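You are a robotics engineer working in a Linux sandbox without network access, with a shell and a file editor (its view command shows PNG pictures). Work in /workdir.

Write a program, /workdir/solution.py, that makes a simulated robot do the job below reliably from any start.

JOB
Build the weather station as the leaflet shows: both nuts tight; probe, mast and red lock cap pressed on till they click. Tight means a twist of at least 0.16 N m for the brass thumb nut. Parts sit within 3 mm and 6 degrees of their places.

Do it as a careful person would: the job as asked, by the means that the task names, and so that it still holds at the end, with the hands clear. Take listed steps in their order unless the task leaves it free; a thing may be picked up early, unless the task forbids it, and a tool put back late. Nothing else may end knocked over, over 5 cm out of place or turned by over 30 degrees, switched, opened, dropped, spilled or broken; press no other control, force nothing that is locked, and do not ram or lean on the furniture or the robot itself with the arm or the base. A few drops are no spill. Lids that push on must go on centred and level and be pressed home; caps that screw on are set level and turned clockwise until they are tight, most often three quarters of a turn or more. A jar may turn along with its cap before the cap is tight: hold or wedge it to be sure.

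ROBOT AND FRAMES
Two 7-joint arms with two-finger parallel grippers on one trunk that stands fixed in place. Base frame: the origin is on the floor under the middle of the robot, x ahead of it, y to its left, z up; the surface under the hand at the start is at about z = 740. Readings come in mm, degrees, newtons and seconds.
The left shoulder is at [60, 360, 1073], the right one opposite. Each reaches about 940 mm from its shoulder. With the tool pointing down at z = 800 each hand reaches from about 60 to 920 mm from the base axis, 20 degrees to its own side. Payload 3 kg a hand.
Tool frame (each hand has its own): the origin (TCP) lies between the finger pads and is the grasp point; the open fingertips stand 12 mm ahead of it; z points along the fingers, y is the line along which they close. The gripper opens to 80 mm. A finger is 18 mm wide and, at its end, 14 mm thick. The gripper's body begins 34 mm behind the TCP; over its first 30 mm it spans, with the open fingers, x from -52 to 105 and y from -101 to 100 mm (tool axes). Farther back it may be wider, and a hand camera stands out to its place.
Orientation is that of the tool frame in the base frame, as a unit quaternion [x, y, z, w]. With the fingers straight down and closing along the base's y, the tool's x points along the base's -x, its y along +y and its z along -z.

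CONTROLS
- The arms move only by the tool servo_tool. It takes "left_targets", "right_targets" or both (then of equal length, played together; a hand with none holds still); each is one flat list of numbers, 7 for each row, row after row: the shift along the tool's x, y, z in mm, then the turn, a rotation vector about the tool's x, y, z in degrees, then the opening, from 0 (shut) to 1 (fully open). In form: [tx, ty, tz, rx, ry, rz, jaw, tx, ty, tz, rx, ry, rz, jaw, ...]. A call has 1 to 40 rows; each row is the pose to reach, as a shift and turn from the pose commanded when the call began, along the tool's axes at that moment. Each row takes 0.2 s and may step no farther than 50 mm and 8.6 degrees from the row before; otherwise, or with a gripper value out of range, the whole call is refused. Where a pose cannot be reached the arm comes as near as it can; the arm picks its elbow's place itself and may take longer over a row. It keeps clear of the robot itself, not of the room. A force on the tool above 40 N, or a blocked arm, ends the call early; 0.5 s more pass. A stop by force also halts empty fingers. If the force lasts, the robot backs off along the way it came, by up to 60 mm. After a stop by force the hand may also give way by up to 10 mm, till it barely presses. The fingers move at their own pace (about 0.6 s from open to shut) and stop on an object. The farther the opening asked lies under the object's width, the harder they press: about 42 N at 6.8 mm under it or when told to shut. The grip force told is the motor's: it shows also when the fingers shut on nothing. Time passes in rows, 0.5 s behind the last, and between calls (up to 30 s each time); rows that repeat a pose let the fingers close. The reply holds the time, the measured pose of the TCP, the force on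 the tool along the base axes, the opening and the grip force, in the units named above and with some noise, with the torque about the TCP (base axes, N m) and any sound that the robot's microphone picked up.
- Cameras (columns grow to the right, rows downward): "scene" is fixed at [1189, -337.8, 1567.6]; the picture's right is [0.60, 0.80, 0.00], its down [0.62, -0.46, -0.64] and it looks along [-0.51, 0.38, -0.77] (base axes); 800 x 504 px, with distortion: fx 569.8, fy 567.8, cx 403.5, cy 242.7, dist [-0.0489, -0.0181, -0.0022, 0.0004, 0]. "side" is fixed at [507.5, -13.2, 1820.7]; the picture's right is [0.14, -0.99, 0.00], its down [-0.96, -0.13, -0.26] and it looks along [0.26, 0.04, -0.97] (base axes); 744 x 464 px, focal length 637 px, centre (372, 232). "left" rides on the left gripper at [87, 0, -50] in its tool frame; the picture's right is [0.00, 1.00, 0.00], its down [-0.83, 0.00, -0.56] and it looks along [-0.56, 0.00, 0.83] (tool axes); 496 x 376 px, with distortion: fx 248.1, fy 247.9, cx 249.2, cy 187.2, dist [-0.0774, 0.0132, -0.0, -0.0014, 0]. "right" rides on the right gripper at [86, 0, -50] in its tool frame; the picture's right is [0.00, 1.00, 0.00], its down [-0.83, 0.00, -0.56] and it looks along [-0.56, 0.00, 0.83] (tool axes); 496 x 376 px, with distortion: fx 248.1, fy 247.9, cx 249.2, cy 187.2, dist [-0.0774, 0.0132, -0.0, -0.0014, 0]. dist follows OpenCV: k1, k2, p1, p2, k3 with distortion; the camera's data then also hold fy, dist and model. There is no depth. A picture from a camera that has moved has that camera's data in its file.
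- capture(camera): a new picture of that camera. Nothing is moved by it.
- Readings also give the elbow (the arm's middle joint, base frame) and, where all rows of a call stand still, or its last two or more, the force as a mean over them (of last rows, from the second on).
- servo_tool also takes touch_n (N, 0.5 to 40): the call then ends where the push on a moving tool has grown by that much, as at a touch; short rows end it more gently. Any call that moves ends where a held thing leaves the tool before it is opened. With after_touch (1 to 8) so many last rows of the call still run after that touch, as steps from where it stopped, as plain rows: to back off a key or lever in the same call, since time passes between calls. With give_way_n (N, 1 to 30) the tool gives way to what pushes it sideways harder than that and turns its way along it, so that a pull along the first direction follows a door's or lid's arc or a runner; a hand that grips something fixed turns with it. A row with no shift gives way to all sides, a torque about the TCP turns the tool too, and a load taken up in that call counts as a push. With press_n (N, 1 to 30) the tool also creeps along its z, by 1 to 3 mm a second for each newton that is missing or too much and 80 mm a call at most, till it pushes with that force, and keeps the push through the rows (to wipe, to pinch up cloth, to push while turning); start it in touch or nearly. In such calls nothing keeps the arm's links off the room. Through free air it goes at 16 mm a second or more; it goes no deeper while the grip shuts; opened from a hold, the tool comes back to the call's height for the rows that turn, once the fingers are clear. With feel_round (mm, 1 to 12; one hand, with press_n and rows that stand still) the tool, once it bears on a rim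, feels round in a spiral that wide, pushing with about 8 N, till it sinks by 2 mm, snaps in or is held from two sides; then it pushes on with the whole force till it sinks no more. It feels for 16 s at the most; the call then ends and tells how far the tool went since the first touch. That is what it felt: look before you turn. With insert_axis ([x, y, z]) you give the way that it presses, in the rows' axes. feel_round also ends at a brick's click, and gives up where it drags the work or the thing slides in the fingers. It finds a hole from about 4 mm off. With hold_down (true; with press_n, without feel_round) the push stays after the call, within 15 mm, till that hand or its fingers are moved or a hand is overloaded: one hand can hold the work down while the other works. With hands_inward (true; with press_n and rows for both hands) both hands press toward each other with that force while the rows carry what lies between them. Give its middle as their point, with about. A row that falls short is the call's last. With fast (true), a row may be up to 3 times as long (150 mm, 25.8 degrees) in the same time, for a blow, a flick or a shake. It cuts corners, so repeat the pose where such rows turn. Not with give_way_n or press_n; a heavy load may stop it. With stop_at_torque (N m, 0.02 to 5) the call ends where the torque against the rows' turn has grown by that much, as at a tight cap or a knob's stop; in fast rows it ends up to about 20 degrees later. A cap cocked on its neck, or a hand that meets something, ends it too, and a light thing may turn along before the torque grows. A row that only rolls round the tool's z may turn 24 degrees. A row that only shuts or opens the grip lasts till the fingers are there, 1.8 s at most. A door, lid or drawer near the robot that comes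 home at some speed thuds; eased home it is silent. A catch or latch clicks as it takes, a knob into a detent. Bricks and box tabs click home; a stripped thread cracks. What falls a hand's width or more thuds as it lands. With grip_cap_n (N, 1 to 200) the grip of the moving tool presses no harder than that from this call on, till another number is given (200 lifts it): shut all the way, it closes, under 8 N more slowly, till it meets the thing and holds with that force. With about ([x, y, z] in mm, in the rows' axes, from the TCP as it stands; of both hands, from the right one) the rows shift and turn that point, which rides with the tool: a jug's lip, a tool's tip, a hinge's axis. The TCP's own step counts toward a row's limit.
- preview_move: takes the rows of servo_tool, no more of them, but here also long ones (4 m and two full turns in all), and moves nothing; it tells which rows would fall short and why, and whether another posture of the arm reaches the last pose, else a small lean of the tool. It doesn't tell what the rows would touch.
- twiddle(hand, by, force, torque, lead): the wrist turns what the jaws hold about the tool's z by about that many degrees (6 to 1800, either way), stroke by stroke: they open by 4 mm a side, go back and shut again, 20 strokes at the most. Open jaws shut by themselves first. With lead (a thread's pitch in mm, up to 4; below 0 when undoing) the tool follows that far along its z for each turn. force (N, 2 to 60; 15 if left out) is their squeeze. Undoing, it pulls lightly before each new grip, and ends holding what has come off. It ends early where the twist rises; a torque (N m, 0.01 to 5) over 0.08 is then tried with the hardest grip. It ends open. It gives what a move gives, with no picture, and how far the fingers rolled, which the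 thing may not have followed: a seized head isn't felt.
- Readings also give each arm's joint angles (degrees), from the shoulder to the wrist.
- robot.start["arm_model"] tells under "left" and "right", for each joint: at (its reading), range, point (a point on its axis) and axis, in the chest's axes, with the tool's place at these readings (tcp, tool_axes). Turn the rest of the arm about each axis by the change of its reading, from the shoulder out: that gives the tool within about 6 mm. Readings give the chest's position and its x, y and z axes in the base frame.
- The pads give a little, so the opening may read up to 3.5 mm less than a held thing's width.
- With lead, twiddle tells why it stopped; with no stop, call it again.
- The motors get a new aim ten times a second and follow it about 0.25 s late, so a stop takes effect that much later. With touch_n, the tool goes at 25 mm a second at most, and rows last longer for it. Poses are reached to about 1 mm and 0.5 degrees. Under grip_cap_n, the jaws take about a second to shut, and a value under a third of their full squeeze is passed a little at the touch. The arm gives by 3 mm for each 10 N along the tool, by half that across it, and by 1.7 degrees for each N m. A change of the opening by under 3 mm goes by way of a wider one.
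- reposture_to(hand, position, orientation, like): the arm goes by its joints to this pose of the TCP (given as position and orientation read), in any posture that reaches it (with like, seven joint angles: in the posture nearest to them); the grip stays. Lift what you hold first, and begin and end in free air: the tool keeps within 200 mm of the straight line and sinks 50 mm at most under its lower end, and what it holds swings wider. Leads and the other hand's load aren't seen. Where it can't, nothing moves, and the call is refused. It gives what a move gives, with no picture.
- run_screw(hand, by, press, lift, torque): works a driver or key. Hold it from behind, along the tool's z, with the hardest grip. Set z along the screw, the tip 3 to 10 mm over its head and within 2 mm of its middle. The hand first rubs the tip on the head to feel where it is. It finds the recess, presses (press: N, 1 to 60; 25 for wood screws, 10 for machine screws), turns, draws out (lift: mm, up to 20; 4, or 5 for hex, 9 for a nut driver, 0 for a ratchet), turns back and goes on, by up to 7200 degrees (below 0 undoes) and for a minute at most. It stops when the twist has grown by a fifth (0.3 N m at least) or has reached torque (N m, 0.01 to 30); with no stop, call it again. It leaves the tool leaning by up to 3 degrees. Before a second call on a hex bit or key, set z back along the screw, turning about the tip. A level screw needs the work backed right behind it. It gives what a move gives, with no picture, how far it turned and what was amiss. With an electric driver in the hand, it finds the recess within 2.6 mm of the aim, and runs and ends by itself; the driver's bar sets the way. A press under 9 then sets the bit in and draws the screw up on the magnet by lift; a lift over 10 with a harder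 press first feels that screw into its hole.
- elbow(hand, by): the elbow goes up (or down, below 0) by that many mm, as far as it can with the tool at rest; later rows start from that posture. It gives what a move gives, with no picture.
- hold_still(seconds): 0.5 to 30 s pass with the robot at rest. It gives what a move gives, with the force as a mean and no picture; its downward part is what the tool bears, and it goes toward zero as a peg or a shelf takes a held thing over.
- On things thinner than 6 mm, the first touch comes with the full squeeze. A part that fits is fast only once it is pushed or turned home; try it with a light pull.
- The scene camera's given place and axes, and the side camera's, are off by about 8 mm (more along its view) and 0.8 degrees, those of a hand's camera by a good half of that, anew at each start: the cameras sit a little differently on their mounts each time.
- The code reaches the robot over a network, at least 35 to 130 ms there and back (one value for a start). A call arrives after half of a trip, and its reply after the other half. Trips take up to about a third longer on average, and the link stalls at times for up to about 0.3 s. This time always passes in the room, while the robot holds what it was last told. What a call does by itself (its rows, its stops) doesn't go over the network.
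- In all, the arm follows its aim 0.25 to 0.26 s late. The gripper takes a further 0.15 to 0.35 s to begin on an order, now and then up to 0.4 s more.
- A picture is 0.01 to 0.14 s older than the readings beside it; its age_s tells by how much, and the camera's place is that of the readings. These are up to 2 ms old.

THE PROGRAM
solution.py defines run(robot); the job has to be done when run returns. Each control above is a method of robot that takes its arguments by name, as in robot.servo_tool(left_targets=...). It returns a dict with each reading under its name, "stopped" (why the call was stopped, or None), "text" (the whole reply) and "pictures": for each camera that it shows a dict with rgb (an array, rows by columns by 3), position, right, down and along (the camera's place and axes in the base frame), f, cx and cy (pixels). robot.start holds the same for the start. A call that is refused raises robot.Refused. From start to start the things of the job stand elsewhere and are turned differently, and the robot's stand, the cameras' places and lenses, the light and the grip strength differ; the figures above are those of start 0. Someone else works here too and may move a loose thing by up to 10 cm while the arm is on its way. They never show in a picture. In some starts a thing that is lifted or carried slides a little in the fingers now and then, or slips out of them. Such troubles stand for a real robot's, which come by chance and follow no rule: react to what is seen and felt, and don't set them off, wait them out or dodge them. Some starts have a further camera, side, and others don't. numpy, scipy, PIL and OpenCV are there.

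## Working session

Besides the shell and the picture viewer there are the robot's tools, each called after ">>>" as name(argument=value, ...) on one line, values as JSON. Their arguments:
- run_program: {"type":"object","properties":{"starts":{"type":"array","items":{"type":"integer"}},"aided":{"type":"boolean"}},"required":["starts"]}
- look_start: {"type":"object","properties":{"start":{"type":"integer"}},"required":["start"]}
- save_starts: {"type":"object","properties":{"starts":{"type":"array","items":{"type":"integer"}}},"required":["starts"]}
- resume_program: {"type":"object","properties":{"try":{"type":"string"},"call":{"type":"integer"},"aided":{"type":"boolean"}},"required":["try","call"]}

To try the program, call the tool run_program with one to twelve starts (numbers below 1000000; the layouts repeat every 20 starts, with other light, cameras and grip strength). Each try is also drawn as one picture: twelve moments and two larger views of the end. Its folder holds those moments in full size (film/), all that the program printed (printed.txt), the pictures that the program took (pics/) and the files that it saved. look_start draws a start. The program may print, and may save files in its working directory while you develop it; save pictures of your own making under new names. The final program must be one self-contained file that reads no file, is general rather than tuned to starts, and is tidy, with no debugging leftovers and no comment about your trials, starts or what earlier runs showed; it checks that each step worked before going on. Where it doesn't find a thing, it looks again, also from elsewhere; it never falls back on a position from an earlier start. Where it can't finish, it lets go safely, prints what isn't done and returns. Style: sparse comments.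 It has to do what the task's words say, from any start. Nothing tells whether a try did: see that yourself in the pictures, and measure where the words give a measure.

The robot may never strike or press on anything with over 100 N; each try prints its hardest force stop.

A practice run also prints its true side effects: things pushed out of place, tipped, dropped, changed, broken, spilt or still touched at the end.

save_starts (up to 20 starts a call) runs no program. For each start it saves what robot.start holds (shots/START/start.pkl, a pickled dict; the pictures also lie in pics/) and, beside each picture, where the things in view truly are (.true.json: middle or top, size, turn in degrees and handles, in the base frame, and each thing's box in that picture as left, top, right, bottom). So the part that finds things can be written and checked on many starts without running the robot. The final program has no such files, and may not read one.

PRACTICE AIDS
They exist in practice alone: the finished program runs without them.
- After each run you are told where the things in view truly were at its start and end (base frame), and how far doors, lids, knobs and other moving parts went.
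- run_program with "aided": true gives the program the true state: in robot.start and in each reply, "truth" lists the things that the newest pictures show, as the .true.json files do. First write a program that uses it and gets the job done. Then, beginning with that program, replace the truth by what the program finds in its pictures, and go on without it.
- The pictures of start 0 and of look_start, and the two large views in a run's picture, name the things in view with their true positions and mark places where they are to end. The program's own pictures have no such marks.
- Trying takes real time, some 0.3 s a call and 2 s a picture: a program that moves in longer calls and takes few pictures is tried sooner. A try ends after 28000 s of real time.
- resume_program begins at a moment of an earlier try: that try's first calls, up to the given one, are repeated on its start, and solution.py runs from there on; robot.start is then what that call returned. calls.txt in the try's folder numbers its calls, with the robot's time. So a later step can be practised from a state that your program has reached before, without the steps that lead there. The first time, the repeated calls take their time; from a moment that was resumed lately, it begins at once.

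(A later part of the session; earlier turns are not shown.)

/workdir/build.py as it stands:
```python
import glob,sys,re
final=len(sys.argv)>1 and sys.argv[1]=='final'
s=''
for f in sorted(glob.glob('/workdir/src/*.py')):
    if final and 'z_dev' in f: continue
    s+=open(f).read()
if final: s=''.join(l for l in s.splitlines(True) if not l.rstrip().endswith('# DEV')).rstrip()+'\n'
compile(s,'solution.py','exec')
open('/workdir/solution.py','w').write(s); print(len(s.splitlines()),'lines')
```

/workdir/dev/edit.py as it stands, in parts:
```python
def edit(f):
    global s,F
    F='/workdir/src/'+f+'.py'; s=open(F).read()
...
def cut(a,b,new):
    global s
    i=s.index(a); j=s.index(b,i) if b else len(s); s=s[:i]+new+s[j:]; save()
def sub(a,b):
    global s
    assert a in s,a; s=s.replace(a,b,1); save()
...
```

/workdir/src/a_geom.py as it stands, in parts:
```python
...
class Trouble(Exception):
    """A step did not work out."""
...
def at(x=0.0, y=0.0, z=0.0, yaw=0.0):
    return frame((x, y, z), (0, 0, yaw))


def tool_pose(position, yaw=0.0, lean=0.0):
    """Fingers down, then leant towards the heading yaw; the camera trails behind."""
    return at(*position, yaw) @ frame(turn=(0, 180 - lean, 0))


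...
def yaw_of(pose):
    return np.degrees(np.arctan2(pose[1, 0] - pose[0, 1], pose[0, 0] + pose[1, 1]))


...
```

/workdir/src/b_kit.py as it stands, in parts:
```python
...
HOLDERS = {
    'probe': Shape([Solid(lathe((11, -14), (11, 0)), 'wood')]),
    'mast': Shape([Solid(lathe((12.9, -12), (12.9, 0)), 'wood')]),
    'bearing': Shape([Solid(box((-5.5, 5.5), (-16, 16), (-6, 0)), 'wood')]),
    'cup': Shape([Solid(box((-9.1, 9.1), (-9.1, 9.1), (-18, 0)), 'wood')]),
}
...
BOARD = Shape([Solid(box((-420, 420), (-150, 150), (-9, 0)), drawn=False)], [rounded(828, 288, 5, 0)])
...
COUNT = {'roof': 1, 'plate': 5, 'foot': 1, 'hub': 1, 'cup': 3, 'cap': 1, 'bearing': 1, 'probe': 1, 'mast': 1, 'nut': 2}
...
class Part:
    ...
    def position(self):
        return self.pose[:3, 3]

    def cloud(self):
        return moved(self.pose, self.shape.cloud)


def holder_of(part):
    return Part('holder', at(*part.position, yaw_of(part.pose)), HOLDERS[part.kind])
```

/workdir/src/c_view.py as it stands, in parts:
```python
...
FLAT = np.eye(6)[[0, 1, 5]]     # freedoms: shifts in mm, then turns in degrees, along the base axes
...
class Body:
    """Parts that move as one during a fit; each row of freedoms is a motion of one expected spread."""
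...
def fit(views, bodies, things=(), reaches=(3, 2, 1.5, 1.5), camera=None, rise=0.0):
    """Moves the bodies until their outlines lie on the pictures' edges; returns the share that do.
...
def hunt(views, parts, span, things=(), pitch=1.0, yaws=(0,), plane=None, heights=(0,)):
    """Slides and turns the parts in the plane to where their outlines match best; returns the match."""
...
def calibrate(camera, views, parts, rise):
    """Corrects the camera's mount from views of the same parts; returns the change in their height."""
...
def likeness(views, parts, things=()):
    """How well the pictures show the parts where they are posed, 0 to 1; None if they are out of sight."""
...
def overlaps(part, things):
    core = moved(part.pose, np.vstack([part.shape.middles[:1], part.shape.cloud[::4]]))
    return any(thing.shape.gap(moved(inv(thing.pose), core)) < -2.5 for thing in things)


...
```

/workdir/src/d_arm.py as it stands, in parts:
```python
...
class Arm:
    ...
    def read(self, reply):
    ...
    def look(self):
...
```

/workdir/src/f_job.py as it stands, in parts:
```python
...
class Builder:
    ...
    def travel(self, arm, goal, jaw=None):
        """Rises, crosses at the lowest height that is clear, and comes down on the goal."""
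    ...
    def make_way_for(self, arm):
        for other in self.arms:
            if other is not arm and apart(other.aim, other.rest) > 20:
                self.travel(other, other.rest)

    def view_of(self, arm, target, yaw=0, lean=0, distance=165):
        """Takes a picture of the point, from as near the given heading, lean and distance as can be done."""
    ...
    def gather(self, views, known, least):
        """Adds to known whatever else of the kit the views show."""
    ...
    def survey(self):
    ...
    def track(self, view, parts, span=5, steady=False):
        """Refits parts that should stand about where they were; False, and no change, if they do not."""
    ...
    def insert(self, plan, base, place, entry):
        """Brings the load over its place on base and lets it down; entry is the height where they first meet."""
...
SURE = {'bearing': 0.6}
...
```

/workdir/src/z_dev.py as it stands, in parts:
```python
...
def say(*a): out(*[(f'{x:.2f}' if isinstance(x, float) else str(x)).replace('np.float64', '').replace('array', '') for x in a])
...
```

```bash
cd /workdir; cat src/d_arm.py src/e_plan.py
```

```text
# ---------------------------------------------------------------- the arms

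UPPER_ARM, FOREARM, FLANGE, WRIST_OFFSET = 326.6, 392.8, 207.0, 88.0


class Arm:
    def __init__(self, robot, side):
        self.robot = robot
        self.side = side
        self.sign = 1 if side == 'left' else -1
        self.shoulder = np.array([60.0, 360.0 * self.sign, 1073.0])
        self.clicked = False
        self.read(robot.start)
        self.aim = self.pose
        self.jaw = min(self.opening, 80.0)
        self.camera = Camera(inv(self.pose) @ camera_pose(robot.start['pictures'][side]))
        self.rest = tool_pose((480, 340 * self.sign, 1020))
        self.load = None        # the part in the fingers
        self.hold = None        # its pose in the tool frame

    def read(self, reply):
        self.pose = frame(reply[self.side + '_position'])
        self.pose[:3, :3] = Rotation.from_quat(reply[self.side + '_orientation']).as_matrix()
        self.force = np.array(reply[self.side + '_ft_force'])
        self.moment = np.array(reply[self.side + '_moment'])
        self.opening = reply[self.side + '_opening']
        self.elbow = np.array(reply[self.side + '_elbow'])
        self.stopped = reply['stopped'] or ''
        heard = ' '.join(line for line in reply['text'].splitlines() if line.startswith('heard'))
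        self.clicked |= 'snap' in heard or 'click' in heard
        self.reply = reply  # DEV

    def outward(self, tool):
        """The way from the wrist's centre to the fingers' axis."""
        return unit(across(tool[:3, 3] - self.shoulder, tool[:3, 2]))

    def wrist(self, tool):
        return tool[:3, 3] - FLANGE * tool[:3, 2] - WRIST_OFFSET * self.outward(tool)

    def stretch(self, tool):
        return norm(self.wrist(tool) - self.shoulder)

    def twist(self, tool):
        """The clockwise roll of the wrist from the middle of its range."""
        x, y = self.outward(tool) @ tool[:3, :2]
        return wrap(np.degrees(np.arctan2(y, -x)) - 45 * self.sign)

    def reaches(self, tool):
        bend = unit(self.wrist(tool) - self.shoulder) @ tool[:3, 2]
        return 300 < self.stretch(tool) < 718 and abs(self.twist(tool)) < 148 and bend < 0.93

    def line(self, start, goal, step=40.0):
        """Poses from start to goal that roll the wrist the way round that its range allows."""
        axis = np.cross(start[:3, 2], goal[:3, 2])
        swing = unit(axis) * np.degrees(np.arctan2(norm(axis), start[:3, 2] @ goal[:3, 2]))
        roll = self.twist(goal) - self.twist(start)
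        roll += wrap(yaw_of(inv(nudged(start, turn=swing)) @ goal) - roll)
        shift = goal[:3, 3] - start[:3, 3]
        count = int(max(norm(shift) / step, np.hypot(roll, norm(swing)) / 7.5)) + 1
        return [nudged(start, shift * s, swing * s) @ at(yaw=roll * s) for s in np.arange(1, count + 1) / count]

    def follow(self, poses, jaw=None, **options):
        """Plays the poses as rows; False if the call was stopped on the way."""
        self.jaw = self.jaw if jaw is None else jaw
        while poses:
            rows = []
            for pose in poses[:40]:
                relative = inv(self.aim) @ pose
                if norm(turn_of(relative)) > 130:
                    break
                rows.append([*relative[:3, 3], *turn_of(relative), self.jaw / 80])
            played, poses = [self.aim] + poses[:len(rows)], poses[len(rows):]
            self.read(self.robot.servo_tool(**{self.side + '_targets': np.ravel(rows).tolist()}, **options))
            log(self, 'servo', played[-1], len(rows), options)  # DEV
            self.aim = played[-1]
            if "on the row's line" in self.stopped:
                fine = [a @ frame(step[:3, 3] * s, turn_of(step) * s) for a, b in zip(played, played[1:])
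                        for step in [inv(a) @ b] for s in np.linspace(0, 1, int(3 * apart(a, b)) + 2)]
                self.aim = min(fine, key=lambda pose: apart(pose, self.pose))
            elif self.stopped or 'press_n' in options or apart(self.aim, self.pose) > 15:
                self.aim = self.pose
            if self.stopped:
                return False
        return True

    def move(self, goal, jaw=None, step=40.0, pause=0, **options):
        return self.follow(self.line(self.aim, goal, step) + [goal] * pause, jaw, **options)

    def shift(self, offset, **options):
        return self.move(nudged(self.aim, offset), **options)

    def approach(self, goal, **options):
        """Moves to a goal nearby, allowing for the error that the servo shows here."""
        return self.move(nudged(goal, 0.7 * (self.aim - self.pose)[:3, 3]), pause=1, **options)

    def trim(self, goal, within, axes=(1, 1, 1)):
        for _ in range(4):
            miss = (goal[:3, 3] - self.pose[:3, 3]) * axes
            if norm(miss) < within:
                break
            self.shift(miss * 0.8, pause=1)

    def settle(self, goal):
        self.approach(goal, step=15)
        self.trim(goal, 0.5, (1, 1, 0))

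    def grip(self, jaw):
        self.follow([self.aim] * 3, jaw)

    def press(self, force, rows=5, **options):
        down = (self.aim[:3, :3].T @ -UP).tolist()
        self.follow([self.aim] * rows, press_n=force, insert_axis=down, **options)

    def roll(self, angle, step=24.0, **options):
        """Turns clockwise about the fingers' axis."""
        count = int(abs(angle) / (step - 0.1)) + 1
        return self.follow([self.aim @ at(yaw=angle * (i + 1) / count) for i in range(count)], **options)

    def tuck_elbow(self):
        """Raises an elbow that has swung outwards, where it would sweep the wall as the arm folds."""
        line = unit(self.wrist(self.pose) - self.shoulder)
        swing = unit(across(self.elbow - self.shoulder, line)) @ unit(np.cross(UP, line))
        if swing * self.sign > 0.25:
            self.read(self.robot.elbow(hand=self.side, by=150))
            log(self, 'elbow', self.aim, 0, {'elbow': round(swing, 2)})  # DEV

    def rest_a_moment(self, seconds=0.5):
        """Holds still, which also gives the force as a mean."""
        self.read(self.robot.hold_still(seconds=seconds))
        log(self, 'still', self.aim, 0, {})  # DEV

    def look(self):
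        for _ in range(3):
            reply = self.robot.capture(camera=self.side)
            picture = reply['pictures'][self.side]
            view = View(picture, self.camera, self.pose, self.opening)
            keep(self, view, apart(view.given, camera_pose(picture)), reply)  # DEV
            if apart(view.given, camera_pose(picture)) < 2.5:
                break
            self.rest_a_moment()
        return view

# ---------------------------------------------------------------- room to move

PAD = 7.0       # the point of the pads that grips lies this far ahead of the TCP
Grip = collections.namedtuple('Grip', 'pose width')
Grasp = collections.namedtuple('Grasp', 'arm pose width cost')      # the pose of the tool in the part's frame
Plan = collections.namedtuple('Plan', 'take meeting put place release')

# A part is fitted by its first grip; the others serve to pass it from hand to hand.
LOUVRE_GRIPS = [Grip(at(x, 0, 8), 58) for x in (0, -27, 27)]
GRIPS = {
    'plate': LOUVRE_GRIPS,
    'roof': LOUVRE_GRIPS,
    'nut': [Grip(at(z=8), 22.5)],
    'probe': [Grip(at(z=33.5), 15), Grip(at(z=6), 15)],
    'mast': [Grip(at(z=33), 17.6), Grip(at(z=6), 17.6)],
    'bearing': [Grip(at(z=4.5), 22)],
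    'hub': [Grip(at(z=8), 51.5)],
    'cup': [Grip(at(z=8), 12), Grip(frame((46.5, -2, 7), (90, 0, 0)), 35.5)],
    'cap': [Grip(at(z=19), 15), Grip(at(z=0), 15)],
}
LEANS = (0, 6, 12, 18, 24, 31, 38, 44)
OPEN_WIDE, OPEN_SLIGHTLY = 16, 7


def way_out(tool):
    """Upwards, as far as the fingers on both sides allow."""
    return unit(across(UP, tool[:3, 1]))


def hand_parts(tool, opening):
    return [Part('palm', tool, PALM)] + [Part('finger', pose, FINGER) for pose in finger_poses(tool, opening)]


class Room:
    """What the hands must keep clear of: the things, the mat, and the leaflet sloping up behind the kit."""

    def __init__(self, things, mat=-np.inf, back=np.inf):
        self.cloud = np.vstack([np.zeros((0, 3))] + [thing.cloud() for thing in things])
        self.mat = mat
        self.back = back

    def near(self, pose, radius):
        return moved(inv(pose), self.cloud[((self.cloud - pose[:3, 3]) ** 2).sum(1) < radius ** 2])

    def for_fingers(self, tool, jaw):
        local = self.near(tool, 95)
        local[:, 1] = np.abs(local[:, 1]) - jaw / 2
        lowest = min(moved(pose, FINGER.cloud)[:, 2].min() for pose in finger_poses(tool, jaw))
        return min(FINGER.gap(local), lowest - self.mat - 1)

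    def for_palm(self, arm, tool):
        palm = moved(tool, PALM.cloud)
        height = palm[:, 2] - self.mat
        wrist = arm.wrist(tool)
        behind = min(norm(self.cloud - wrist, axis=1).min(initial=200), wrist[2] - self.mat) - 70
        return min(PALM.gap(self.near(tool, 260)), height.min(), behind, SIDE - np.abs(palm[:, 1]).max(),
                   (self.back + 0.62 * height - palm[:, 0]).min() + 6)

    def for_part(self, part, pose):
        return part.shape.gap(self.near(pose, part.shape.radius * 2 + 30))

    def allows(self, arm, tool, jaw, margin, finger_margin=1.5):
        return self.for_fingers(tool, jaw) >= finger_margin and self.for_palm(arm, tool) >= margin

    def allows_lifting(self, arm, tool, jaw, margin):
        return all(self.allows(arm, nudged(tool, way_out(tool) * up), jaw, margin) for up in (0, 12, 30, 55))

    def allows_passing(self, arm, tool, jaw):
        if arm.load and self.for_part(arm.load, tool @ arm.hold) < 12:
            return False
        return self.allows(arm, tool, jaw, 14, 12)


SIDE = 545.0


def effort(arm, tool):
    aside = tool[:3, 2] @ unit(np.cross(UP, tool[:3, 3] - arm.shoulder))
    return ((max(arm.stretch(tool) - 690, 0) / 5) ** 2 + abs(arm.twist(tool) + 30 * arm.sign) / 15
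            + (180 - tilt_of(tool)) / 4 + 10 * abs(aside))


class Planner:
    """Finds the easiest way to take a part to one of the places; before and after are the rooms with and without it."""

    def __init__(self, arms, part, places, before, after):
        self.arms, self.part, self.places, self.before, self.after = arms, part, places, before, after
        self.yaws = (0, 180) if part.kind in ('plate', 'roof', 'cup') else range(-180, 180, 15)
        self.can_take = functools.cache(self.can_take)
        self.release_height = functools.cache(self.release_height)

    def grasp(self, grip, yaw, lean, lift):
        return GRIPS[self.part.kind][grip].pose @ tool_pose((0, 0, 0), yaw, lean) @ at(z=-PAD - lift)

    def headings(self, arm, pose, grip, lean):
        """The (cost, yaw) with which the arm reaches the part at that pose from above."""
        tools = ((yaw, pose @ self.grasp(grip, yaw, lean, 0)) for yaw in ((0, 180) if grip else self.yaws))
        return [(effort(arm, tool) + 40 * abs(tool[2, 1]), yaw) for yaw, tool in tools
                if tool[2, 2] < -0.62 and abs(tool[2, 1]) < 0.45
                and arm.reaches(tool) and arm.reaches(nudged(tool, 50 * UP))]

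    def can_take(self, arm, grip, yaw, lean, lift, margin):
        tool = self.part.pose @ self.grasp(grip, yaw, lean, lift)
        width = GRIPS[self.part.kind][grip].width
        return (self.after.for_fingers(tool, width) >= 1.5
                and self.before.allows_lifting(arm, tool, width + OPEN_WIDE, margin))

    def release_height(self, arm, place, yaw, lean, lift, margin):
        """How far over its place the part has to be let go; only plates may slide down the rest of the way."""
        tool = self.places[place] @ self.grasp(0, yaw, lean, lift)
        jaw = GRIPS[self.part.kind][0].width + OPEN_SLIGHTLY
        for height in range(0, 70, 3) if self.part.kind == 'plate' else (0,):
            if self.after.allows_lifting(arm, nudged(tool, height * UP), jaw, margin):
                return height
        return None

    def margins(self):
        return (4,) if self.part.kind == 'plate' else (8, 3)

    def direct(self, fitters):
        options = []
        for arm, lean in itertools.product(fitters, LEANS + tuple(-lean for lean in LEANS[1:])):
            takes = self.headings(arm, self.part.pose, 0, lean)
            for place, pose in enumerate(self.places if takes else ()):
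                options += [(a + b + 2 * lift + 8 * (lean < 0), arm.side, arm, lean, lift, yaw, place, put_yaw)
                            for b, put_yaw in self.headings(arm, pose, 0, lean) for a, yaw in takes
                            if (yaw - put_yaw) % PERIOD.get(self.part.kind, 15) == 0 for lift in (0, 1.5, 3, 4.5)]
        options.sort()
        width = GRIPS[self.part.kind][0].width
        for margin in self.margins():
            for cost, _, arm, lean, lift, yaw, place, put_yaw in options:
                if self.can_take(arm, 0, yaw, lean, lift, margin):
                    release = self.release_height(arm, place, put_yaw, lean, lift, margin)
                    if release is not None:
                        grasp = Grasp(arm, self.grasp(0, yaw, lean, lift), width, cost)
                        say('direct', arm.side, 'lean', lean, 'lift', lift, 'yaw', yaw, put_yaw, 'release', release, 'cost', cost)  # DEV
                        return Plan(grasp, None, grasp, self.places[place] @ at(yaw=put_yaw - yaw), release)
        return None
```

```bash
cd /workdir; cat src/f_job.py src/z_dev.py; cat dev/edit.py dev/h.py lg.sh
```

```text
# ---------------------------------------------------------------- the job

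LOUVRE_PITCH = 17.0
STACK_BASE = 30.0


class Builder:
    def __init__(self, robot):
        self.left, self.right = self.arms = [Arm(robot, side) for side in ('left', 'right')]
        self.mat = 745.0
        self.back = 900.0
        self.loose = []         # parts still to be fitted
        self.holders = []
        self.built = []         # the foot, then what is on it

    def things(self, without=()):
        held = [arm.load for arm in self.arms]
        return [t for t in self.built + self.loose + self.holders if t not in without and t not in held]

    def room(self, without=(), extra=()):
        return Room(self.things(without) + list(extra), self.mat, self.back)

    def rest_pose(self, kind):
        return frame((0, 0, self.mat + HOLDER_HEIGHT.get(kind, 0)), (0, 2 * (kind == 'cup'), 0))

    def last(self, kind):
        return [part for part in self.built if part.kind == kind][-1]

    # ------------------------------------------------------------ moving

    def travel(self, arm, goal, jaw=None):
        """Rises, crosses at the lowest height that is clear, and comes down on the goal."""
        room = self.room()
        width = max(arm.opening, jaw or 0)
        arm.tuck_elbow()
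        start, step = arm.aim, 30.0 if arm.load else 45.0
        for height in np.arange(max(start[2, 3], goal[2, 3]), 1090, 12):
            a, b = (nudged(pose, (height - pose[2, 3]) * UP) for pose in (start, goal))
            if all(room.allows_passing(arm, pose, width) for pose in arm.line(a, b, 20)):
                break
        else:
            a, b = (nudged(pose, max(1040 - pose[2, 3], 0) * UP) for pose in (start, goal))
        poses = arm.line(start, a, step) + [a] + arm.line(a, b, step) + [b] + arm.line(b, goal, step) + [goal] * 3
        if not arm.follow(poses, jaw):
            raise Trouble(f'the {arm.side} hand was stopped on its way')

    def make_way_for(self, arm):
        for other in self.arms:
            if other is not arm and apart(other.aim, other.rest) > 20:
                self.travel(other, other.rest)

    def view_of(self, arm, target, yaw=0, lean=0, distance=165):
        """Takes a picture of the point, from as near the given heading, lean and distance as can be done."""
        room = self.room()
        for more, farther in itertools.product((0, 10, 20, 30), range(0, 160, 20)):
            pose = tool_pose(target, yaw, lean + more)
            pose = pose @ frame(-arm.camera.mount[:3, 3] - (distance + farther) * arm.camera.mount[:3, 2])
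            if arm.reaches(pose) and arm.stretch(pose) < 705 and room.allows(arm, pose, 80, 20, 20):
                self.make_way_for(arm)
                self.travel(arm, pose, 80)
                return arm.look()
        return None

    # ------------------------------------------------------------ finding

    def gather(self, views, known, least):
        """Adds to known whatever else of the kit the views show."""
        for kind, count in COUNT.items():
            missing = count - sum(part.kind == kind for part in known)
            if missing:
                things = known + [holder_of(part) for part in known if part.kind in HOLDERS]
                found = find(views, kind, self.rest_pose(kind), (750, 50), (190, 520), things, missing)
                known += [part for score, part in found[:missing] if score > least * SURE.get(kind, 1)]
                say('gather', kind, [(round(s, 2), p.position.round(1)) for s, p in found])  # DEV

    def survey(self):
        known, all_views = [], []
        for arm, places in ((self.left, (110, 300)), (self.right, (-60, -250))):
            self.make_way_for(arm)
            views, rough = [], []
            for x, y in itertools.product((690, 640), places):
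                self.travel(arm, tool_pose((x, y, 950)), 80)
                views.insert(0, arm.look())
                self.gather(views[:1], rough, 0.33)
                own = [part for part in rough if part.position[1] * arm.sign > 100]
                if len(views) > 1 and len(own) > 2:
                    break
            else:
                raise Trouble(f'the kit is not in view of the {arm.side} hand')
            self.loose = known + rough
            self.back = max(part.cloud()[:, 0].max() for part in self.loose) + 50
            middle = np.r_[np.mean([part.position[:2] for part in own], 0) * [0.99, 0.85], self.mat + 12]
            for yaw, lean in ((45, 0), (-20, 22), (-85, 0)):
                views.append(self.view_of(arm, middle, yaw * arm.sign, lean, 170))
            views = [view for view in views if view]
            self.mat += calibrate(arm.camera, views, rough, 0 if known else 8)
            say('calibrated', arm.side, arm.camera.fix, self.mat)  # DEV
            for part in rough:
                hunt(views, [part], 8, rough)
                fit(views, [Body([part], FLAT * 3)], rough)
                if not overlaps(part, known) and (likeness(views, [part], rough) or 0) > 0.3 * SURE.get(part.kind, 1):
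                    known.append(part)
                say('  refined', part.kind, part.position, likeness(views, [part], rough))  # DEV
            all_views += views
        self.gather(all_views[::-1], known, 0.28)
        for kind, count in COUNT.items():
            if sum(part.kind == kind for part in known) != count:
                raise Trouble(f'could not find every {kind}')
        self.built = [part for part in known if part.kind == 'foot']
        self.loose = [part for part in known if part.kind != 'foot']
        self.holders = [holder_of(part) for part in known if part.kind in HOLDERS]
        foot = self.built[0]
        if yaw_of(foot.pose) > 0:
            foot.pose = foot.pose @ at(yaw=180)
        self.back = max(part.cloud()[:, 0].max() for part in known) + 50
        say('survey', [(p.kind, p.position.round(1), round(yaw_of(p.pose), 1)) for p in known])  # DEV

    def track(self, view, parts, span=5, steady=False):
        """Refits parts that should stand about where they were; False, and no change, if they do not."""
        before = [part.pose for part in parts]
        things = self.things(parts) + [arm.load for arm in self.arms if arm.load]
        trials = []
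        for search in (False, True):
            if search:
                hunt([view], parts, span, things, yaws=(-4, -2, 0, 2, 4) if parts[0].kind in PERIOD else (0,))
            turns = parts[0].kind in PERIOD and (search or not steady)
            fit([view], [Body(parts, FLAT * 2 if turns else SLIDE * 2)], things)
            trials.append((likeness([view], parts, things) or 0, [part.pose for part in parts]))
            for part, pose in zip(parts, before):
                part.pose = pose
        score, poses = trials[1] if trials[1][0] > trials[0][0] + (0.1 if steady else 0.03) else trials[0]
        say('track', parts[0].kind, len(parts), [round(t[0], 2) for t in trials], poses[0][:3, 3] - before[0][:3, 3], round(wrap(yaw_of(poses[0]) - yaw_of(before[0])), 2))  # DEV
        if score < 0.28 * SURE.get(parts[0].kind, 1):
            return False
        for part, pose in zip(parts, poses):
            part.pose = pose
        return True

    def measure(self, view, part):
        """Refits a part on the station with all its freedoms; returns how well it shows."""
        things = self.things([part])
        freedoms = np.diag([1, 1, 0.5, 0.7, 0.7, 2 * (part.kind in PERIOD)])
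        fit([view], [Body([part], freedoms)], things)
        return likeness([view], [part], things) or 0

    # ------------------------------------------------------------ handling

    def close_on(self, grasp, part):
        arm = grasp.arm
        arm.grip(0)
        if not -3.5 < arm.opening - grasp.width < 1.5:
            raise Trouble(f'the {part.kind} is not between the fingers')
        hold = inv(arm.pose) @ part.pose
        planned = inv(grasp.pose)
        hold[:3, :3], hold[1, 3] = planned[:3, :3], planned[1, 3]
        arm.load, arm.hold = part, hold
        say('hold', hold[:3, 3], 'planned', planned[:3, 3])  # DEV

    def pick(self, grasp, part):
        arm = grasp.arm
        out = way_out(part.pose @ grasp.pose)
        self.make_way_for(arm)
        self.travel(arm, nudged(part.pose @ grasp.pose, 45 * out), grasp.width + OPEN_WIDE)
        if not self.track(arm.look(), [part]):
            raise Trouble(f'the {part.kind} is not where it was')
        goal = part.pose @ grasp.pose
        if not arm.approach(goal, touch_n=8) and arm.pose[2, 3] > goal[2, 3] + 2:
            raise Trouble(f'the fingers met something above the {part.kind}')
        arm.trim(goal, 1.0)
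        self.close_on(grasp, part)
        if not arm.shift(30 * UP, step=10):
            raise Trouble(f'the {part.kind} did not come up')

    def check_hold(self, arm, view):
        """Measures how the load sits in the fingers, where it may have slid."""
        part = arm.load
        axes = view.tool[:3, :3].T
        spread = np.zeros((6, 6))
        spread[:3, :3], spread[3:, 3:] = axes * [[1.0], [0.4], [1.0]], axes * [[0.4], [1.5], [0.4]]
        pads = view.tool @ frame((0, 0, PAD), (90, 0, 0))
        trials = []
        for span, yaws in ((1.5, (0,)), (7, (0,)), (7, (-12, -9, -6, -3, 3, 6, 9, 12))):
            part.pose = view.tool @ arm.hold
            hunt([view], [part], span, pitch=0.5, yaws=yaws, plane=pads)
            fit([view], [Body([part], spread)])
            trials.append(((likeness([view], [part]) or 0) - 0.03 * len(trials), part.pose))
        score, part.pose = max(trials, key=lambda trial: trial[0])
        hold = inv(view.tool) @ part.pose
        say('check_hold', [round(t[0], 2) for t in trials], hold[:3, 3] - arm.hold[:3, 3], turn_of(hold @ inv(arm.hold)))  # DEV
        if score > 0.2:
            arm.hold = hold

    def height_over(self, arm, seat):
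        return (arm.pose @ arm.hold)[2, 3] - seat[2, 3]

    def insert(self, plan, base, place, entry):
        """Brings the load over its place on base and lets it down; entry is the height where they first meet."""
        arm = plan.put.arm
        kind = arm.load.kind

        def seat():
            return at(*base.position, yaw_of(base.pose)) @ place

        def tool(height):
            return nudged(seat(), height * UP) @ inv(arm.hold)

        def height():
            say('height', round((arm.pose @ arm.hold)[2, 3] - seat()[2, 3], 1), 'off', ((arm.pose @ arm.hold)[:2, 3] - seat()[:2, 3]), arm.clicked)  # DEV
            return (arm.pose @ arm.hold)[2, 3] - seat()[2, 3] - plan.release

        self.travel(arm, tool(entry + 22))
        view = arm.look()
        self.check_hold(arm, view)
        if not self.track(view, self.built, steady=True):
            raise Trouble('the station is not where it was')
        arm.settle(tool(entry + 3))
        arm.clicked = False
        for _ in range(6):
            arm.shift((-0.5 - height()) * UP, step=5, touch_n=4)
            if height() < 1.5 and kind not in PRESS:
                break
            arm.press(PRESS.get(kind, 8), feel_round=3)
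            if height() < 1.5 or arm.clicked:
                break
        else:
            raise Trouble(f'the {kind} does not go on')
        return seat()

    def release(self, grasp, pose):
        arm = grasp.arm
        part = arm.load
        arm.grip(grasp.width + OPEN_SLIGHTLY)
        arm.load = None
        part.pose = pose
        self.loose.remove(part)
        self.built.append(part)

    def relocate(self, arm, part, middle):
        self.loose.remove(part)
        views = []
        for yaw in (0, -70, 50):
            views.append(self.view_of(arm, np.r_[middle[:2], self.mat], yaw * arm.sign, 0, 230))
            views = [view for view in views if view]
            found = find(views[::-1], part.kind, self.rest_pose(part.kind), middle[:2], 150, self.things())
            say('relocate', part.kind, middle, [(round(s, 2), p.position.round(1)) for s, p in found])  # DEV
            if found and found[0][0] > 0.3 * SURE.get(part.kind, 1):
                self.loose.append(found[0][1])
                return
        raise Trouble(f'the {part.kind} is lost')

    def mount(self, kind, base, places, entry, arms=None):
        for _ in range(3):
            part = min((p for p in self.loose if p.kind == kind), key=lambda p: norm(p.position - base.position))
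            try:
                return self.mount_once(part, base, places, entry, arms)
            except Trouble as trouble:
                say('TROUBLE', trouble)  # DEV
                print('TROUBLE', trouble)  # DEV
                arm = self.busy
                if arm.load and arm.opening > GRIPS[kind][0].width - 5 and 'left the tool' not in arm.stopped:
                    raise
                middle = arm.pose[:3, 3] if arm.load else part.position
                if not arm.load:
                    arm.grip(GRIPS[kind][0].width + OPEN_WIDE)
                arm.load = None
                arm.shift(40 * UP)
                self.relocate(arm, part, middle)
        raise Trouble(f'the {kind} could not be fitted')

    def mount_once(self, part, base, places, entry, arms):
        kind = part.kind
        origin = at(*base.position, yaw_of(base.pose))
        say('\n=== plan', kind, part.position)  # DEV
        planner = Planner(self.arms, part, [origin @ place for place in places], self.room(), self.room([part]))
        plan = planner.direct(arms or self.arms)
        if not plan:
            raise Trouble(f'no way to grip the {kind}')
        arm = self.busy = plan.take.arm
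        self.pick(plan.take, part)
        place = inv(origin) @ plan.place
        seat = self.insert(plan, base, place, entry)
        self.release(plan.put, seat)
        if kind == 'nut':
            self.tighten(arm, part)
        arm.shift(50 * UP, step=20, pause=3)
        view = arm.look()
        self.track(view, self.built)
        score = self.measure(view, part)
        say('placed', kind, round(score, 2), (inv(self.built[0].pose) @ part.pose)[:3, 3], round(tilt_of(part.pose), 1), round(yaw_of(inv(self.built[0].pose) @ part.pose), 1))  # DEV
        return min(places, key=lambda other: norm(other[:3, 3] - place[:3, 3]))

    def tighten(self, arm, nut):
        centre = nut.position + (GRIPS['nut'][0].pose[2, 3] + PAD) * UP
        first = tool_pose(centre) @ at(yaw=-120 - arm.twist(tool_pose(centre)))
        sunk = 0.0
        for stroke in range(16):
            arm.move(nudged(first, (arm.aim[2, 3] - first[2, 3]) * UP), 30) if stroke == 0 else arm.roll(-120 - arm.twist(arm.aim))
            arm.settle(nudged(first, -min(sunk, 6.5) * UP))
            arm.grip(19)
            free = arm.roll(239, stop_at_torque=0.1)
            arm.rest_a_moment()
            turned = arm.twist(arm.pose) + 120
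            say('stroke', stroke, turned, free)  # DEV
            sunk += turned / 360
            if not free:
                arm.grip(0)
                for torque in (0.1, 0.1, 0.1):
                    arm.roll(20, 2, stop_at_torque=torque)
                    arm.rest_a_moment()
                    say('tight', torque, arm.twist(arm.pose) + 120)  # DEV
                    if arm.moment[2] > 0.22:
                        break
                if arm.stopped or arm.moment[2] > 0.15:
                    break
            arm.grip(30)
        arm.grip(30)
        nut.pose = nudged(nut.pose, -6 * UP)

    def draw_foot_near(self):
        """Slides the foot towards the robot, so that a hand pointing straight down reaches both rods."""
        arm, foot = self.left, self.built[0]
        grasp = tool_pose((-SPAN, 0, ROD_TOP - 22), 90)
        far_rod = tool_pose((SPAN, 0, ROD_TOP), 90)
        distance = next((d for d in range(30, 42) if arm.stretch(at(-d) @ foot.pose @ far_rod) < 700), 42)
        self.make_way_for(arm)
        self.travel(arm, nudged(foot.pose @ grasp, 55 * UP), 30)
        self.track(arm.look(), self.built)
        arm.approach(foot.pose @ grasp, touch_n=8)
        arm.grip(0)
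        arm.shift(10 * UP, step=4)
        arm.shift((-distance, 0, 0), step=8)
        arm.shift(-10 * UP, step=3, pause=2)
        arm.grip(30)
        foot.pose = nudged(foot.pose, (-distance, 0, 0))
        arm.shift(55 * UP, step=20, pause=3)
        self.track(arm.look(), self.built, 10)

    def build(self):
        self.survey()
        self.draw_foot_near()
        foot = self.built[0]
        self.mount('probe', foot, [at(z=28)], 12)
        for i in range(5):
            height = STACK_BASE + i * LOUVRE_PITCH
            self.mount('plate', foot, [at(z=height)], ROD_TOP - height)
        height = STACK_BASE + 5 * LOUVRE_PITCH
        self.mount('roof', foot, [at(z=height)], ROD_TOP - height)
        for x in RODS:
            self.mount('nut', foot, [at(x, 0, height + 18)], 6, [self.left])
        self.mount('mast', self.last('roof'), [at(z=12)], 10)
        mast = self.last('mast')
        self.mount('bearing', mast, [at(z=41.5)], 28.5)
        self.mount('hub', mast, [inv(at(yaw=yaw_of(mast.pose))) @ at(z=48.5, yaw=yaw_of(foot.pose))], 21.5)
        hub = self.last('hub')
        sockets = [at(yaw=a) @ at(SOCKET_RADIUS, 0, 12) for a in THIRDS]
        while sockets:
            used = self.mount('cup', hub, sockets, 10)
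            sockets = [s for s in sockets if s is not used]
        self.mount('cap', mast, [at(z=61)], 9)
        for arm in self.arms:
            self.travel(arm, arm.rest)


PRESS = {'probe': 20, 'mast': 20, 'cap': 20}
SURE = {'bearing': 0.6}


def run(robot):
    builder = Builder(robot)
    try:
        builder.build()
    except Trouble as trouble:
        print('Not finished:', trouble)


# DEVBLOCK
np.set_printoptions(precision=2, suppress=True, linewidth=250)
LOG = []
def out(*a):
    if not BUILDER or not hasattr(BUILDER[0].left.robot, 'capture'): return print(*a)
    if not LOG: LOG.append(open('log.txt', 'w'))
    print(*a, file=LOG[0], flush=True)
def say(*a): out(*[(f'{x:.2f}' if isinstance(x, float) else str(x)).replace('np.float64', '').replace('array', '') for x in a])
def log(arm, tag, goal, n, options):
    r = arm.reply
    extra = [l for l in r['text'].split('\n') if not l.startswith(('left_', 'right_', 'chest', 'time_s', 'left joints', 'right joints'))]
    extra = [e.split(';')[0].replace('the force on the tool changed by as much as was asked', 'TOUCH').replace('stopped in row ', '#').replace('it sank and bears again, or is held from two sides', 'SANK').replace('the %s tool went since the first touch' % arm.side, 'went').replace(' (%s hand)' % arm.side, '') if tag != 'twiddle' else e for e in extra]
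    extra = [e for e in extra if not e.startswith("stops so far")]
    extra = [e for e in extra if not e.startswith(('held still', 'the force is'))]
    o = ' '.join(f'{k[:5]}={v}' for k, v in options.items() if k != 'insert_axis')
    f1 = lambda v: '[' + ' '.join(f'{x:.1f}' for x in v) + ']'
    out(f"  {r['time_s']:.1f} {arm.side[0]} {n} {o} {f1(arm.pose[:3, 3])} e{f1(arm.pose[:3, 3] - goal[:3, 3])} r{norm(turn_of(inv(goal) @ arm.pose)):.1f} F{f1(arm.force)} Mz{arm.moment[2]:.2f} op{arm.opening} el{arm.elbow[1]:.0f}", *extra)
KEPT = []
def keep(arm, view, drift, reply):
    KEPT.append(1)
    say('  pic', len(KEPT), arm.side, 'drift', drift)
    if BUILDER:
        import pickle
        b = BUILDER[0]
        pickle.dump(dict(truth=reply.get('truth'), side=arm.side, fix=arm.camera.fix, mount=arm.camera.mount, grey=arm.camera.grey, opening=arm.opening, mat=b.mat, given=view.given, built=[(p.kind, p.pose) for p in b.built], loose=[(p.kind, p.pose) for p in b.loose], holders=[([k for k in HOLDERS if HOLDERS[k] is p.shape][0], p.pose) for p in b.holders], load=arm.load and (arm.load.kind, arm.hold)), open(f'state{len(KEPT):03d}.pkl', 'wb'))
BUILDER = []
_init = Builder.__init__
def _init2(self, robot):
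    _init(self, robot); BUILDER.append(self)
Builder.__init__ = _init2
def edit(f):
    global s,F
    F='/workdir/src/'+f+'.py'; s=open(F).read()
def save(): open(F,'w').write(s)
def cut(a,b,new):
    global s
    i=s.index(a); j=s.index(b,i) if b else len(s); s=s[:i]+new+s[j:]; save()
def sub(a,b):
    global s
    assert a in s,a; s=s.replace(a,b,1); save()
def add(t):
    global s
    s+=t; save()
import os; os.environ["OMP_NUM_THREADS"]=os.environ["OPENBLAS_NUM_THREADS"]="1"
import sys,json,glob,pickle,os,time
import numpy as np,cv2
np.set_printoptions(precision=2,suppress=True,linewidth=200)
for _f in sorted(glob.glob('/workdir/src/*.py')): exec(compile(open(_f).read(),_f,'exec'))
def loadpic(f):
    d=json.load(open(f[:-4]+'.json')); d['rgb']=cv2.imread(f)[...,::-1].copy(); return d
def start(i): return pickle.load(open(f'/workdir/shots/{i%20}/start.pkl','rb'))
def truth(i):
    out=[]
    for f in sorted(glob.glob(f'/workdir/shots/{i%20}/pics/*.true.json')):
        for t in json.load(open(f))['things']:
            if not any(t['name']==o['name'] and t['centre']==o['centre'] for o in out): out.append(t)
    return out
KIND={'station foot':('foot',69.5),'louvre plate':('plate',8),'shield roof':('roof',6),'rotor bearing':('bearing',3),'rotor hub':('hub',6),'wind cup':('cup',6),'humidity probe':('probe',16),'brass thumb nut':('nut',6),'rotor mast':('mast',30),'lock cap':('cap',12)}
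def true_parts(i):
    out=[]
    for t in truth(i):
        if t['name'] not in KIND: continue
        k,h=KIND[t['name']]; T=at(*t['centre'],t['yaw'])@at(0,0,-h)
        if k=='foot': T[2,3]=749
        if k=='cup': T=T@at(-29,-3,0)@frame(turn=(0,2,0))
        out.append(Part(k,T))
    return out
def cams(i):
    s=start(i); out={}
    for h in ('left','right'):
        T=frame(s[h+'_position']); T[:3,:3]=Rotation.from_quat(s[h+'_orientation']).as_matrix()
        out[h]=Camera(inv(T)@camera_pose(s['pictures'][h]))
    return out
def views(run,cam,opening=80):
    out={}
    for f in sorted(glob.glob(f'/workdir/runs/{run}/pics/*.png')):
        n=os.path.basename(f)[:-4]; h=n.split('_')[1]
        if h in cam:
            p=loadpic(f); v=View(p,cam[h],camera_pose(p)@inv(cam[h].mount),opening); v.raw=p['rgb']; v.hand=h; v.name=n; out[n]=v
    return out
def draw(v,parts,things=(),sc=4,pad=12,full=False,gamma=0.6,extra=None):
    P=[v.outline(p,things)[0] for p in parts]+([extra] if extra is not None else [])
    uv=v.project(np.vstack(P))
    if full or len(uv)==0: lo,hi=np.zeros(2,int),v.size
    else: lo=np.maximum(uv.min(0)-pad,0).astype(int); hi=np.minimum(uv.max(0)+pad,v.size).astype(int)
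    im=cv2.resize(v.raw[lo[1]:hi[1],lo[0]:hi[0],::-1],None,fx=sc,fy=sc,interpolation=cv2.INTER_CUBIC)
    im=(255*(im/255.)**gamma).astype(np.uint8)
    for p in (uv-lo+.5)*sc-.5: cv2.circle(im,tuple(np.round(p*16).astype(int).tolist()),int(10+2*sc),(0,255,0),-1,cv2.LINE_AA,4)
    return im
def sheet(ims,out='/tmp/a.png',W=1600):
    x=y=h=0; pos=[]
    for i in ims:
        if x+i.shape[1]>W: x=0;y+=h+2;h=0
        pos.append((x,y)); x+=i.shape[1]+2; h=max(h,i.shape[0])
    o=np.zeros((y+h,max(p[0]+i.shape[1] for p,i in zip(pos,ims)),3),np.uint8)
    for (x,y),i in zip(pos,ims): o[y:y+i.shape[0],x:x+i.shape[1]]=i
    cv2.imwrite(out,o)
def cal0():
    X=pickle.load(open('/workdir/dev/X.pkl','rb')); c=cams(0)
    for h in c: c[h].correct(np.array([X[h+str(i)] for i in range(6)]+[0.5,0.5,0]))
    return c
KIT=[('foot',0,0)]+[('plate',-175,y) for y in (-120,-30,60)]+[('plate',-340,y) for y in (-120,-30)]+[('roof',-340,60),('nut',-35,-120),('nut',35,-120),('probe',125,55),('mast',190,55),('bearing',125,-25),('hub',200,-30),('cap',150,-120)]+[('cup',300,y) for y in (-115,-30,55)]
def kit_parts(i):
    T=[p for p in true_parts(i) if p.kind!='cup']; F=[p for p in T if p.kind=='foot'][0].pose
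    A=np.array([min(([x,y,0] for k,x,y in KIT if k==p.kind),key=lambda q:norm(moved(F,np.array(q,float))[:2]-p.position[:2])) for p in T],float); B=np.array([p.position for p in T])
    x=least_squares(lambda x:(moved(at(x[0],x[1],0,x[2]),A)-B)[:,:2].ravel(),[*F[:2,3],yaw_of(F)]).x
    return [Part(k,at(x[0],x[1],749,x[2])@at(a,b,HOLDER_HEIGHT.get(k,0))@frame(turn=(0,2*(k=='cup'),0))) for k,a,b in KIT]
def state(run,n):
    s=pickle.load(open(f'/workdir/runs/{run}/state{n:03d}.pkl','rb'))
    fs=[f for f in sorted(glob.glob(f'/workdir/runs/{run}/pics/*.png'),key=lambda f:int(os.path.basename(f).split('_')[0])) if int(os.path.basename(f).split('_')[0])>0 and 'scene' not in f and 'side' not in f]
    p=loadpic(fs[n-1]); c=Camera(s['mount']); c.correct(s['fix']); c.grey=s['grey']
    v=View(p,c,s['given']@inv(s['mount']),s['opening']); v.raw=p['rgb']; v.file=fs[n-1]
    s['built']=[Part(*x) for x in s['built']]; s['loose']=[Part(*x) for x in s['loose']]; s['holders']=[Part('holder',T,HOLDERS[k]) for k,T in s['holders']]
    s['held']=[Part(s['load'][0],v.tool@s['load'][1])] if s['load'] else []
    return v,s
#!/bin/bash
# lg.sh run [from-pattern-count] : log from the Nth plan on
awk -v n=${2:-1} -v m=${3:-999} '/=== plan/{c++} c>=n && c<=m' runs/$1/log.txt | grep -v "^  pic\|^$\|^hold" | sed "s,stops so far: [0-9]*. the hardest at [0-9]* N,," | cut -c1-${4:-200}
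```

```bash
cd /workdir; cat > /tmp/e.py <<'EOF'
exec(open('dev/edit.py').read())
edit('f_job')
sub("(750, 50), (190, 520), things, missing)", "(760, 50), (150, 520), things, missing)")
cut("    def survey(self):", "    def track(self", '''    def survey(self):
        sightings, all_views = [], []
        for arm, places in ((self.left, (110, 300)), (self.right, (-60, -250))):
            self.make_way_for(arm)
            views, rough = [], []
            for x, y in itertools.product((690, 640), places):
                self.travel(arm, tool_pose((x, y, 950)), 80)
                views.insert(0, arm.look())
                self.gather(views[:1], rough, 0.33)
                own = [part for part in rough if part.position[1] * arm.sign > 100]
                if len(views) > 1 and len(own) > 2:
                    break
            else:
                raise Trouble(f'the kit is not in view of the {arm.side} hand')
            self.loose = self.loose + rough
            self.back = max(part.cloud()[:, 0].max() for part in self.loose) + 50
            middle = np.r_[np.mean([part.position[:2] for part in own], 0) * [0.99, 0.85], self.mat + 12]
            for yaw, lean in ((45, 0), (-20, 22), (-85, 0)):
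                views.append(self.view_of(arm, middle, yaw * arm.sign, lean, 170))
            views = [view for view in views if view]
            self.mat += calibrate(arm.camera, views, rough, 0 if sightings else 8)
            say('calibrated', arm.side, arm.camera.fix, self.mat)  # DEV
            for part in rough:
                hunt(views, [part], 8, rough)
                fit(views, [Body([part], FLAT * 3)], rough)
                sightings.append((likeness(views, [part], rough) or 0, part))
                say('  refined', part.kind, part.position, sightings[-1][0])  # DEV
            all_views += views
        known = []
        for score, part in sorted(sightings, key=lambda item: -item[0]):
            if (score > 0.3 * SURE.get(part.kind, 1) and not overlaps(part, known)
                    and sum(other.kind == part.kind for other in known) < COUNT[part.kind]):
                known.append(part)
        self.gather(all_views[::-1], known, 0.28)
        for kind, count in COUNT.items():
            if sum(part.kind == kind for part in known) != count:
                raise Trouble(f'could not find every {kind}')
        self.built = [part for part in known if part.kind == 'foot']
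        self.loose = [part for part in known if part.kind != 'foot']
        self.holders = [holder_of(part) for part in known if part.kind in HOLDERS]
        foot = self.built[0]
        if yaw_of(foot.pose) > 0:
            foot.pose = foot.pose @ at(yaw=180)
        self.back = max(part.cloud()[:, 0].max() for part in known) + 50
        board = Part('board', foot.pose @ at(0, -35), BOARD)
        hunt(all_views, [board], 24, known, 2, (-2, -1, 0, 1, 2))
        fit(all_views, [Body([board], FLAT * 2)], known)
        say('board', (inv(foot.pose) @ board.pose)[:3, 3], yaw_of(inv(foot.pose) @ board.pose), likeness(all_views, [board], known))  # DEV
        say('survey', [(p.kind, p.position.round(1), round(yaw_of(p.pose), 1)) for p in known])  # DEV

''')
EOF
python3 /tmp/e.py; python3 build.py
```

```text
1402 lines
```

>>> run_program(starts=[0,6,7])

```text
start 0: the program ran to its end; ended at 937 s after 590 calls; force stops 0; side effects: wx mast is still touched; picture: runs/019_start0/film.png
truly, at the start (base frame, mm): station foot middle [789.0, 39.0, 818.0], turned -90.0 degrees; louvre plate middle [668.0, 213.0, 757.0], turned -90.0 degrees; louvre plate middle [758.0, 214.0, 757.0], turned -90.0 degrees; louvre plate middle [848.0, 214.0, 757.0], turned -90.0 degrees; louvre plate middle [667.0, 378.0, 757.0], turned -90.0 degrees; louvre plate middle [757.0, 379.0, 757.0], turned -90.0 degrees; shield roof middle [847.0, 379.0, 755.0], turned -90.0 degrees; rotor bearing middle [765.0, -86.0, 758.0], turned -90.0 degrees; rotor hub middle [761.0, -161.0, 755.0], turned -90.0 degrees; wind cup middle [679.0, -291.0, 773.0], turned -90.0 degrees; wind cup middle [764.0, -291.0, 773.0], turned -90.0 degrees; wind cup middle [849.0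, -290.0, 773.0], turned -90.0 degrees; humidity probe middle [845.0, -86.0, 779.0], turned -90.0 degrees; brass thumb nut middle [669.0, 73.0, 755.0], turned -90.0 degrees; brass thumb nut middle [669.0, 3.0, 755.0], turned -90.0 degrees; rotor mast middle [845.0, -151.0, 791.0], turned -90.0 degrees
truly, at the end (base frame, mm): station foot middle [763.0, 0.0, 820.0], turned -126.0 degrees; louvre plate middle [763.0, 0.0, 823.0], turned -126.0 degrees; louvre plate middle [762.0, 0.0, 789.0], turned -126.0 degrees; louvre plate middle [763.0, 0.0, 806.0], turned -126.0 degrees; louvre plate middle [762.0, 0.0, 857.0], turned -125.0 degrees; louvre plate middle [763.0, 1.0, 840.0], turned -125.0 degrees; shield roof middle [763.0, 1.0, 872.0], turned -125.0 degrees; rotor bearing middle [766.0, -88.0, 758.0], turned -87.0 degrees; rotor hub middle [760.0, -161.0, 755.0], turned -90.0 degrees; wind cup middle [679.0, -291.0, 773.0], turned -90.0 degrees; wind cup middle [764.0, -291.0, 773.0], turned -90.0 degrees; wind cup middle [849.0, -290.0, 773.0], turned -90.0 degrees; humidity probe middle [763.0, -1.0, 795.0], turned -114.0 degrees; brass thumb nut middle [787.0, 36.0, 883.0], turned 165.0 degrees; brass thumb nut middle [738.0, -32.0, 885.0], turned 170.0 degrees; rotor mast middle [758.0, 43.0, 941.0], turned -75.0 degrees
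TROUBLE the station is not where it was
Not finished: the station is not where it was

start 6: the program ran to its end; ended at 985 s after 631 calls; force stops 0; side effects: none; picture: runs/019_start6/film.png
truly, at the start (base frame, mm): station foot middle [787.0, 52.0, 818.0], turned -91.0 degrees; louvre plate middle [669.0, 228.0, 757.0], turned -91.0 degrees; louvre plate middle [759.0, 227.0, 757.0], turned -91.0 degrees; louvre plate middle [849.0, 226.0, 757.0], turned -91.0 degrees; louvre plate middle [671.0, 393.0, 757.0], turned -91.0 degrees; louvre plate middle [761.0, 392.0, 757.0], turned -91.0 degrees; shield roof middle [851.0, 391.0, 755.0], turned -91.0 degrees; rotor bearing middle [761.0, -73.0, 758.0], turned -91.0 degrees; rotor hub middle [755.0, -148.0, 755.0], turned -91.0 degrees; wind cup middle [671.0, -276.0, 773.0], turned -91.0 degrees; wind cup middle [756.0, -277.0, 773.0], turned -91.0 degrees; wind cup middle [841.0, -278.0, 773.0], turned -91.0 degrees; humidity probe middle [841.0, -74.0, 779.0], turned -91.0 degrees; brass thumb nut middle [667.0, 88.0, 755.0], turned -91.0 degrees; brass thumb nut middle [667.0, 18.0, 755.0], turned -91.0 degrees; rotor mast middle [840.0, -139.0, 791.0], turned -91.0 degrees
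truly, at the end (base frame, mm): station foot middle [758.0, 56.0, 818.0], turned -91.0 degrees; louvre plate middle [758.0, 56.0, 821.0], turned -91.0 degrees; louvre plate middle [758.0, 57.0, 787.0], turned -91.0 degrees; louvre plate middle [758.0, 56.0, 804.0], turned -91.0 degrees; louvre plate middle [758.0, 56.0, 855.0], turned -91.0 degrees; louvre plate middle [758.0, 56.0, 838.0], turned -92.0 degrees; shield roof middle [758.0, 57.0, 870.0], turned -91.0 degrees; rotor bearing middle [761.0, -73.0, 758.0], turned -91.0 degrees; rotor hub middle [755.0, -148.0, 755.0], turned -91.0 degrees; wind cup middle [671.0, -276.0, 773.0], turned -91.0 degrees; wind cup middle [756.0, -277.0, 773.0], turned -91.0 degrees; wind cup middle [841.0, -278.0, 773.0], turned -91.0 degrees; humidity probe middle [758.0, 56.0, 793.0], turned -78.0 degrees; brass thumb nut middle [759.0, 98.0, 882.0], turned -112.0 degrees; brass thumb nut middle [757.0, 14.0, 882.0], turned -148.0 degrees; rotor mast middle [758.0, 57.0, 905.0], turned -78.0 degrees
TROUBLE the bearing is not between the fingers
TROUBLE the bearing is not between the fingers
TROUBLE the bearing is not between the fingers
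Not finished: the bearing could not be fitted

start 7: the program ran to its end; ended at 1101 s after 674 calls; force stops 1, the hardest at 40 N; side effects: none; picture: runs/019_start7/film.png
truly, at the start (base frame, mm): station foot middle [785.0, 40.0, 818.0], turned -90.0 degrees; louvre plate middle [665.0, 215.0, 757.0], turned -90.0 degrees; louvre plate middle [755.0, 215.0, 757.0], turned -90.0 degrees; louvre plate middle [845.0, 215.0, 757.0], turned -90.0 degrees; louvre plate middle [665.0, 380.0, 757.0], turned -90.0 degrees; louvre plate middle [755.0, 380.0, 757.0], turned -90.0 degrees; shield roof middle [845.0, 380.0, 755.0], turned -90.0 degrees; rotor bearing middle [760.0, -85.0, 758.0], turned -90.0 degrees; rotor hub middle [755.0, -160.0, 755.0], turned -90.0 degrees; wind cup middle [673.0, -289.0, 773.0], turned -90.0 degrees; wind cup middle [758.0, -289.0, 773.0], turned -90.0 degrees; wind cup middle [843.0, -289.0, 773.0], turned -90.0 degrees; humidity probe middle [840.0, -85.0, 779.0], turned -90.0 degrees; brass thumb nut middle [665.0, 75.0, 755.0], turned -90.0 degrees; brass thumb nut middle [665.0, 5.0, 755.0], turned -90.0 degrees; rotor mast middle [840.0, -150.0, 791.0], turned -90.0 degrees
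truly, at the end (base frame, mm): station foot middle [755.0, 43.0, 818.0], turned -90.0 degrees; louvre plate middle [756.0, 43.0, 821.0], turned -90.0 degrees; louvre plate middle [755.0, 43.0, 787.0], turned -90.0 degrees; louvre plate middle [755.0, 43.0, 804.0], turned -91.0 degrees; louvre plate middle [756.0, 43.0, 855.0], turned -90.0 degrees; louvre plate middle [755.0, 43.0, 838.0], turned -90.0 degrees; shield roof middle [756.0, 44.0, 870.0], turned -90.0 degrees; rotor bearing middle [756.0, 44.0, 920.0], turned -123.0 degrees; rotor hub middle [756.0, 44.0, 930.0], turned -90.0 degrees; wind cup middle [795.0, 70.0, 942.0], turned 30.0 degrees; wind cup middle [759.0, -4.0, 942.0], turned -90.0 degrees; wind cup middle [713.0, 64.0, 942.0], turned 150.0 degrees; humidity probe middle [755.0, 43.0, 793.0], turned -72.0 degrees; brass thumb nut middle [755.0, 85.0, 882.0], turned -130.0 degrees; brass thumb nut middle [755.0, 1.0, 882.0], turned -167.0 degrees; rotor mast middle [756.0, 44.0, 905.0], turned -75.0 degrees
```

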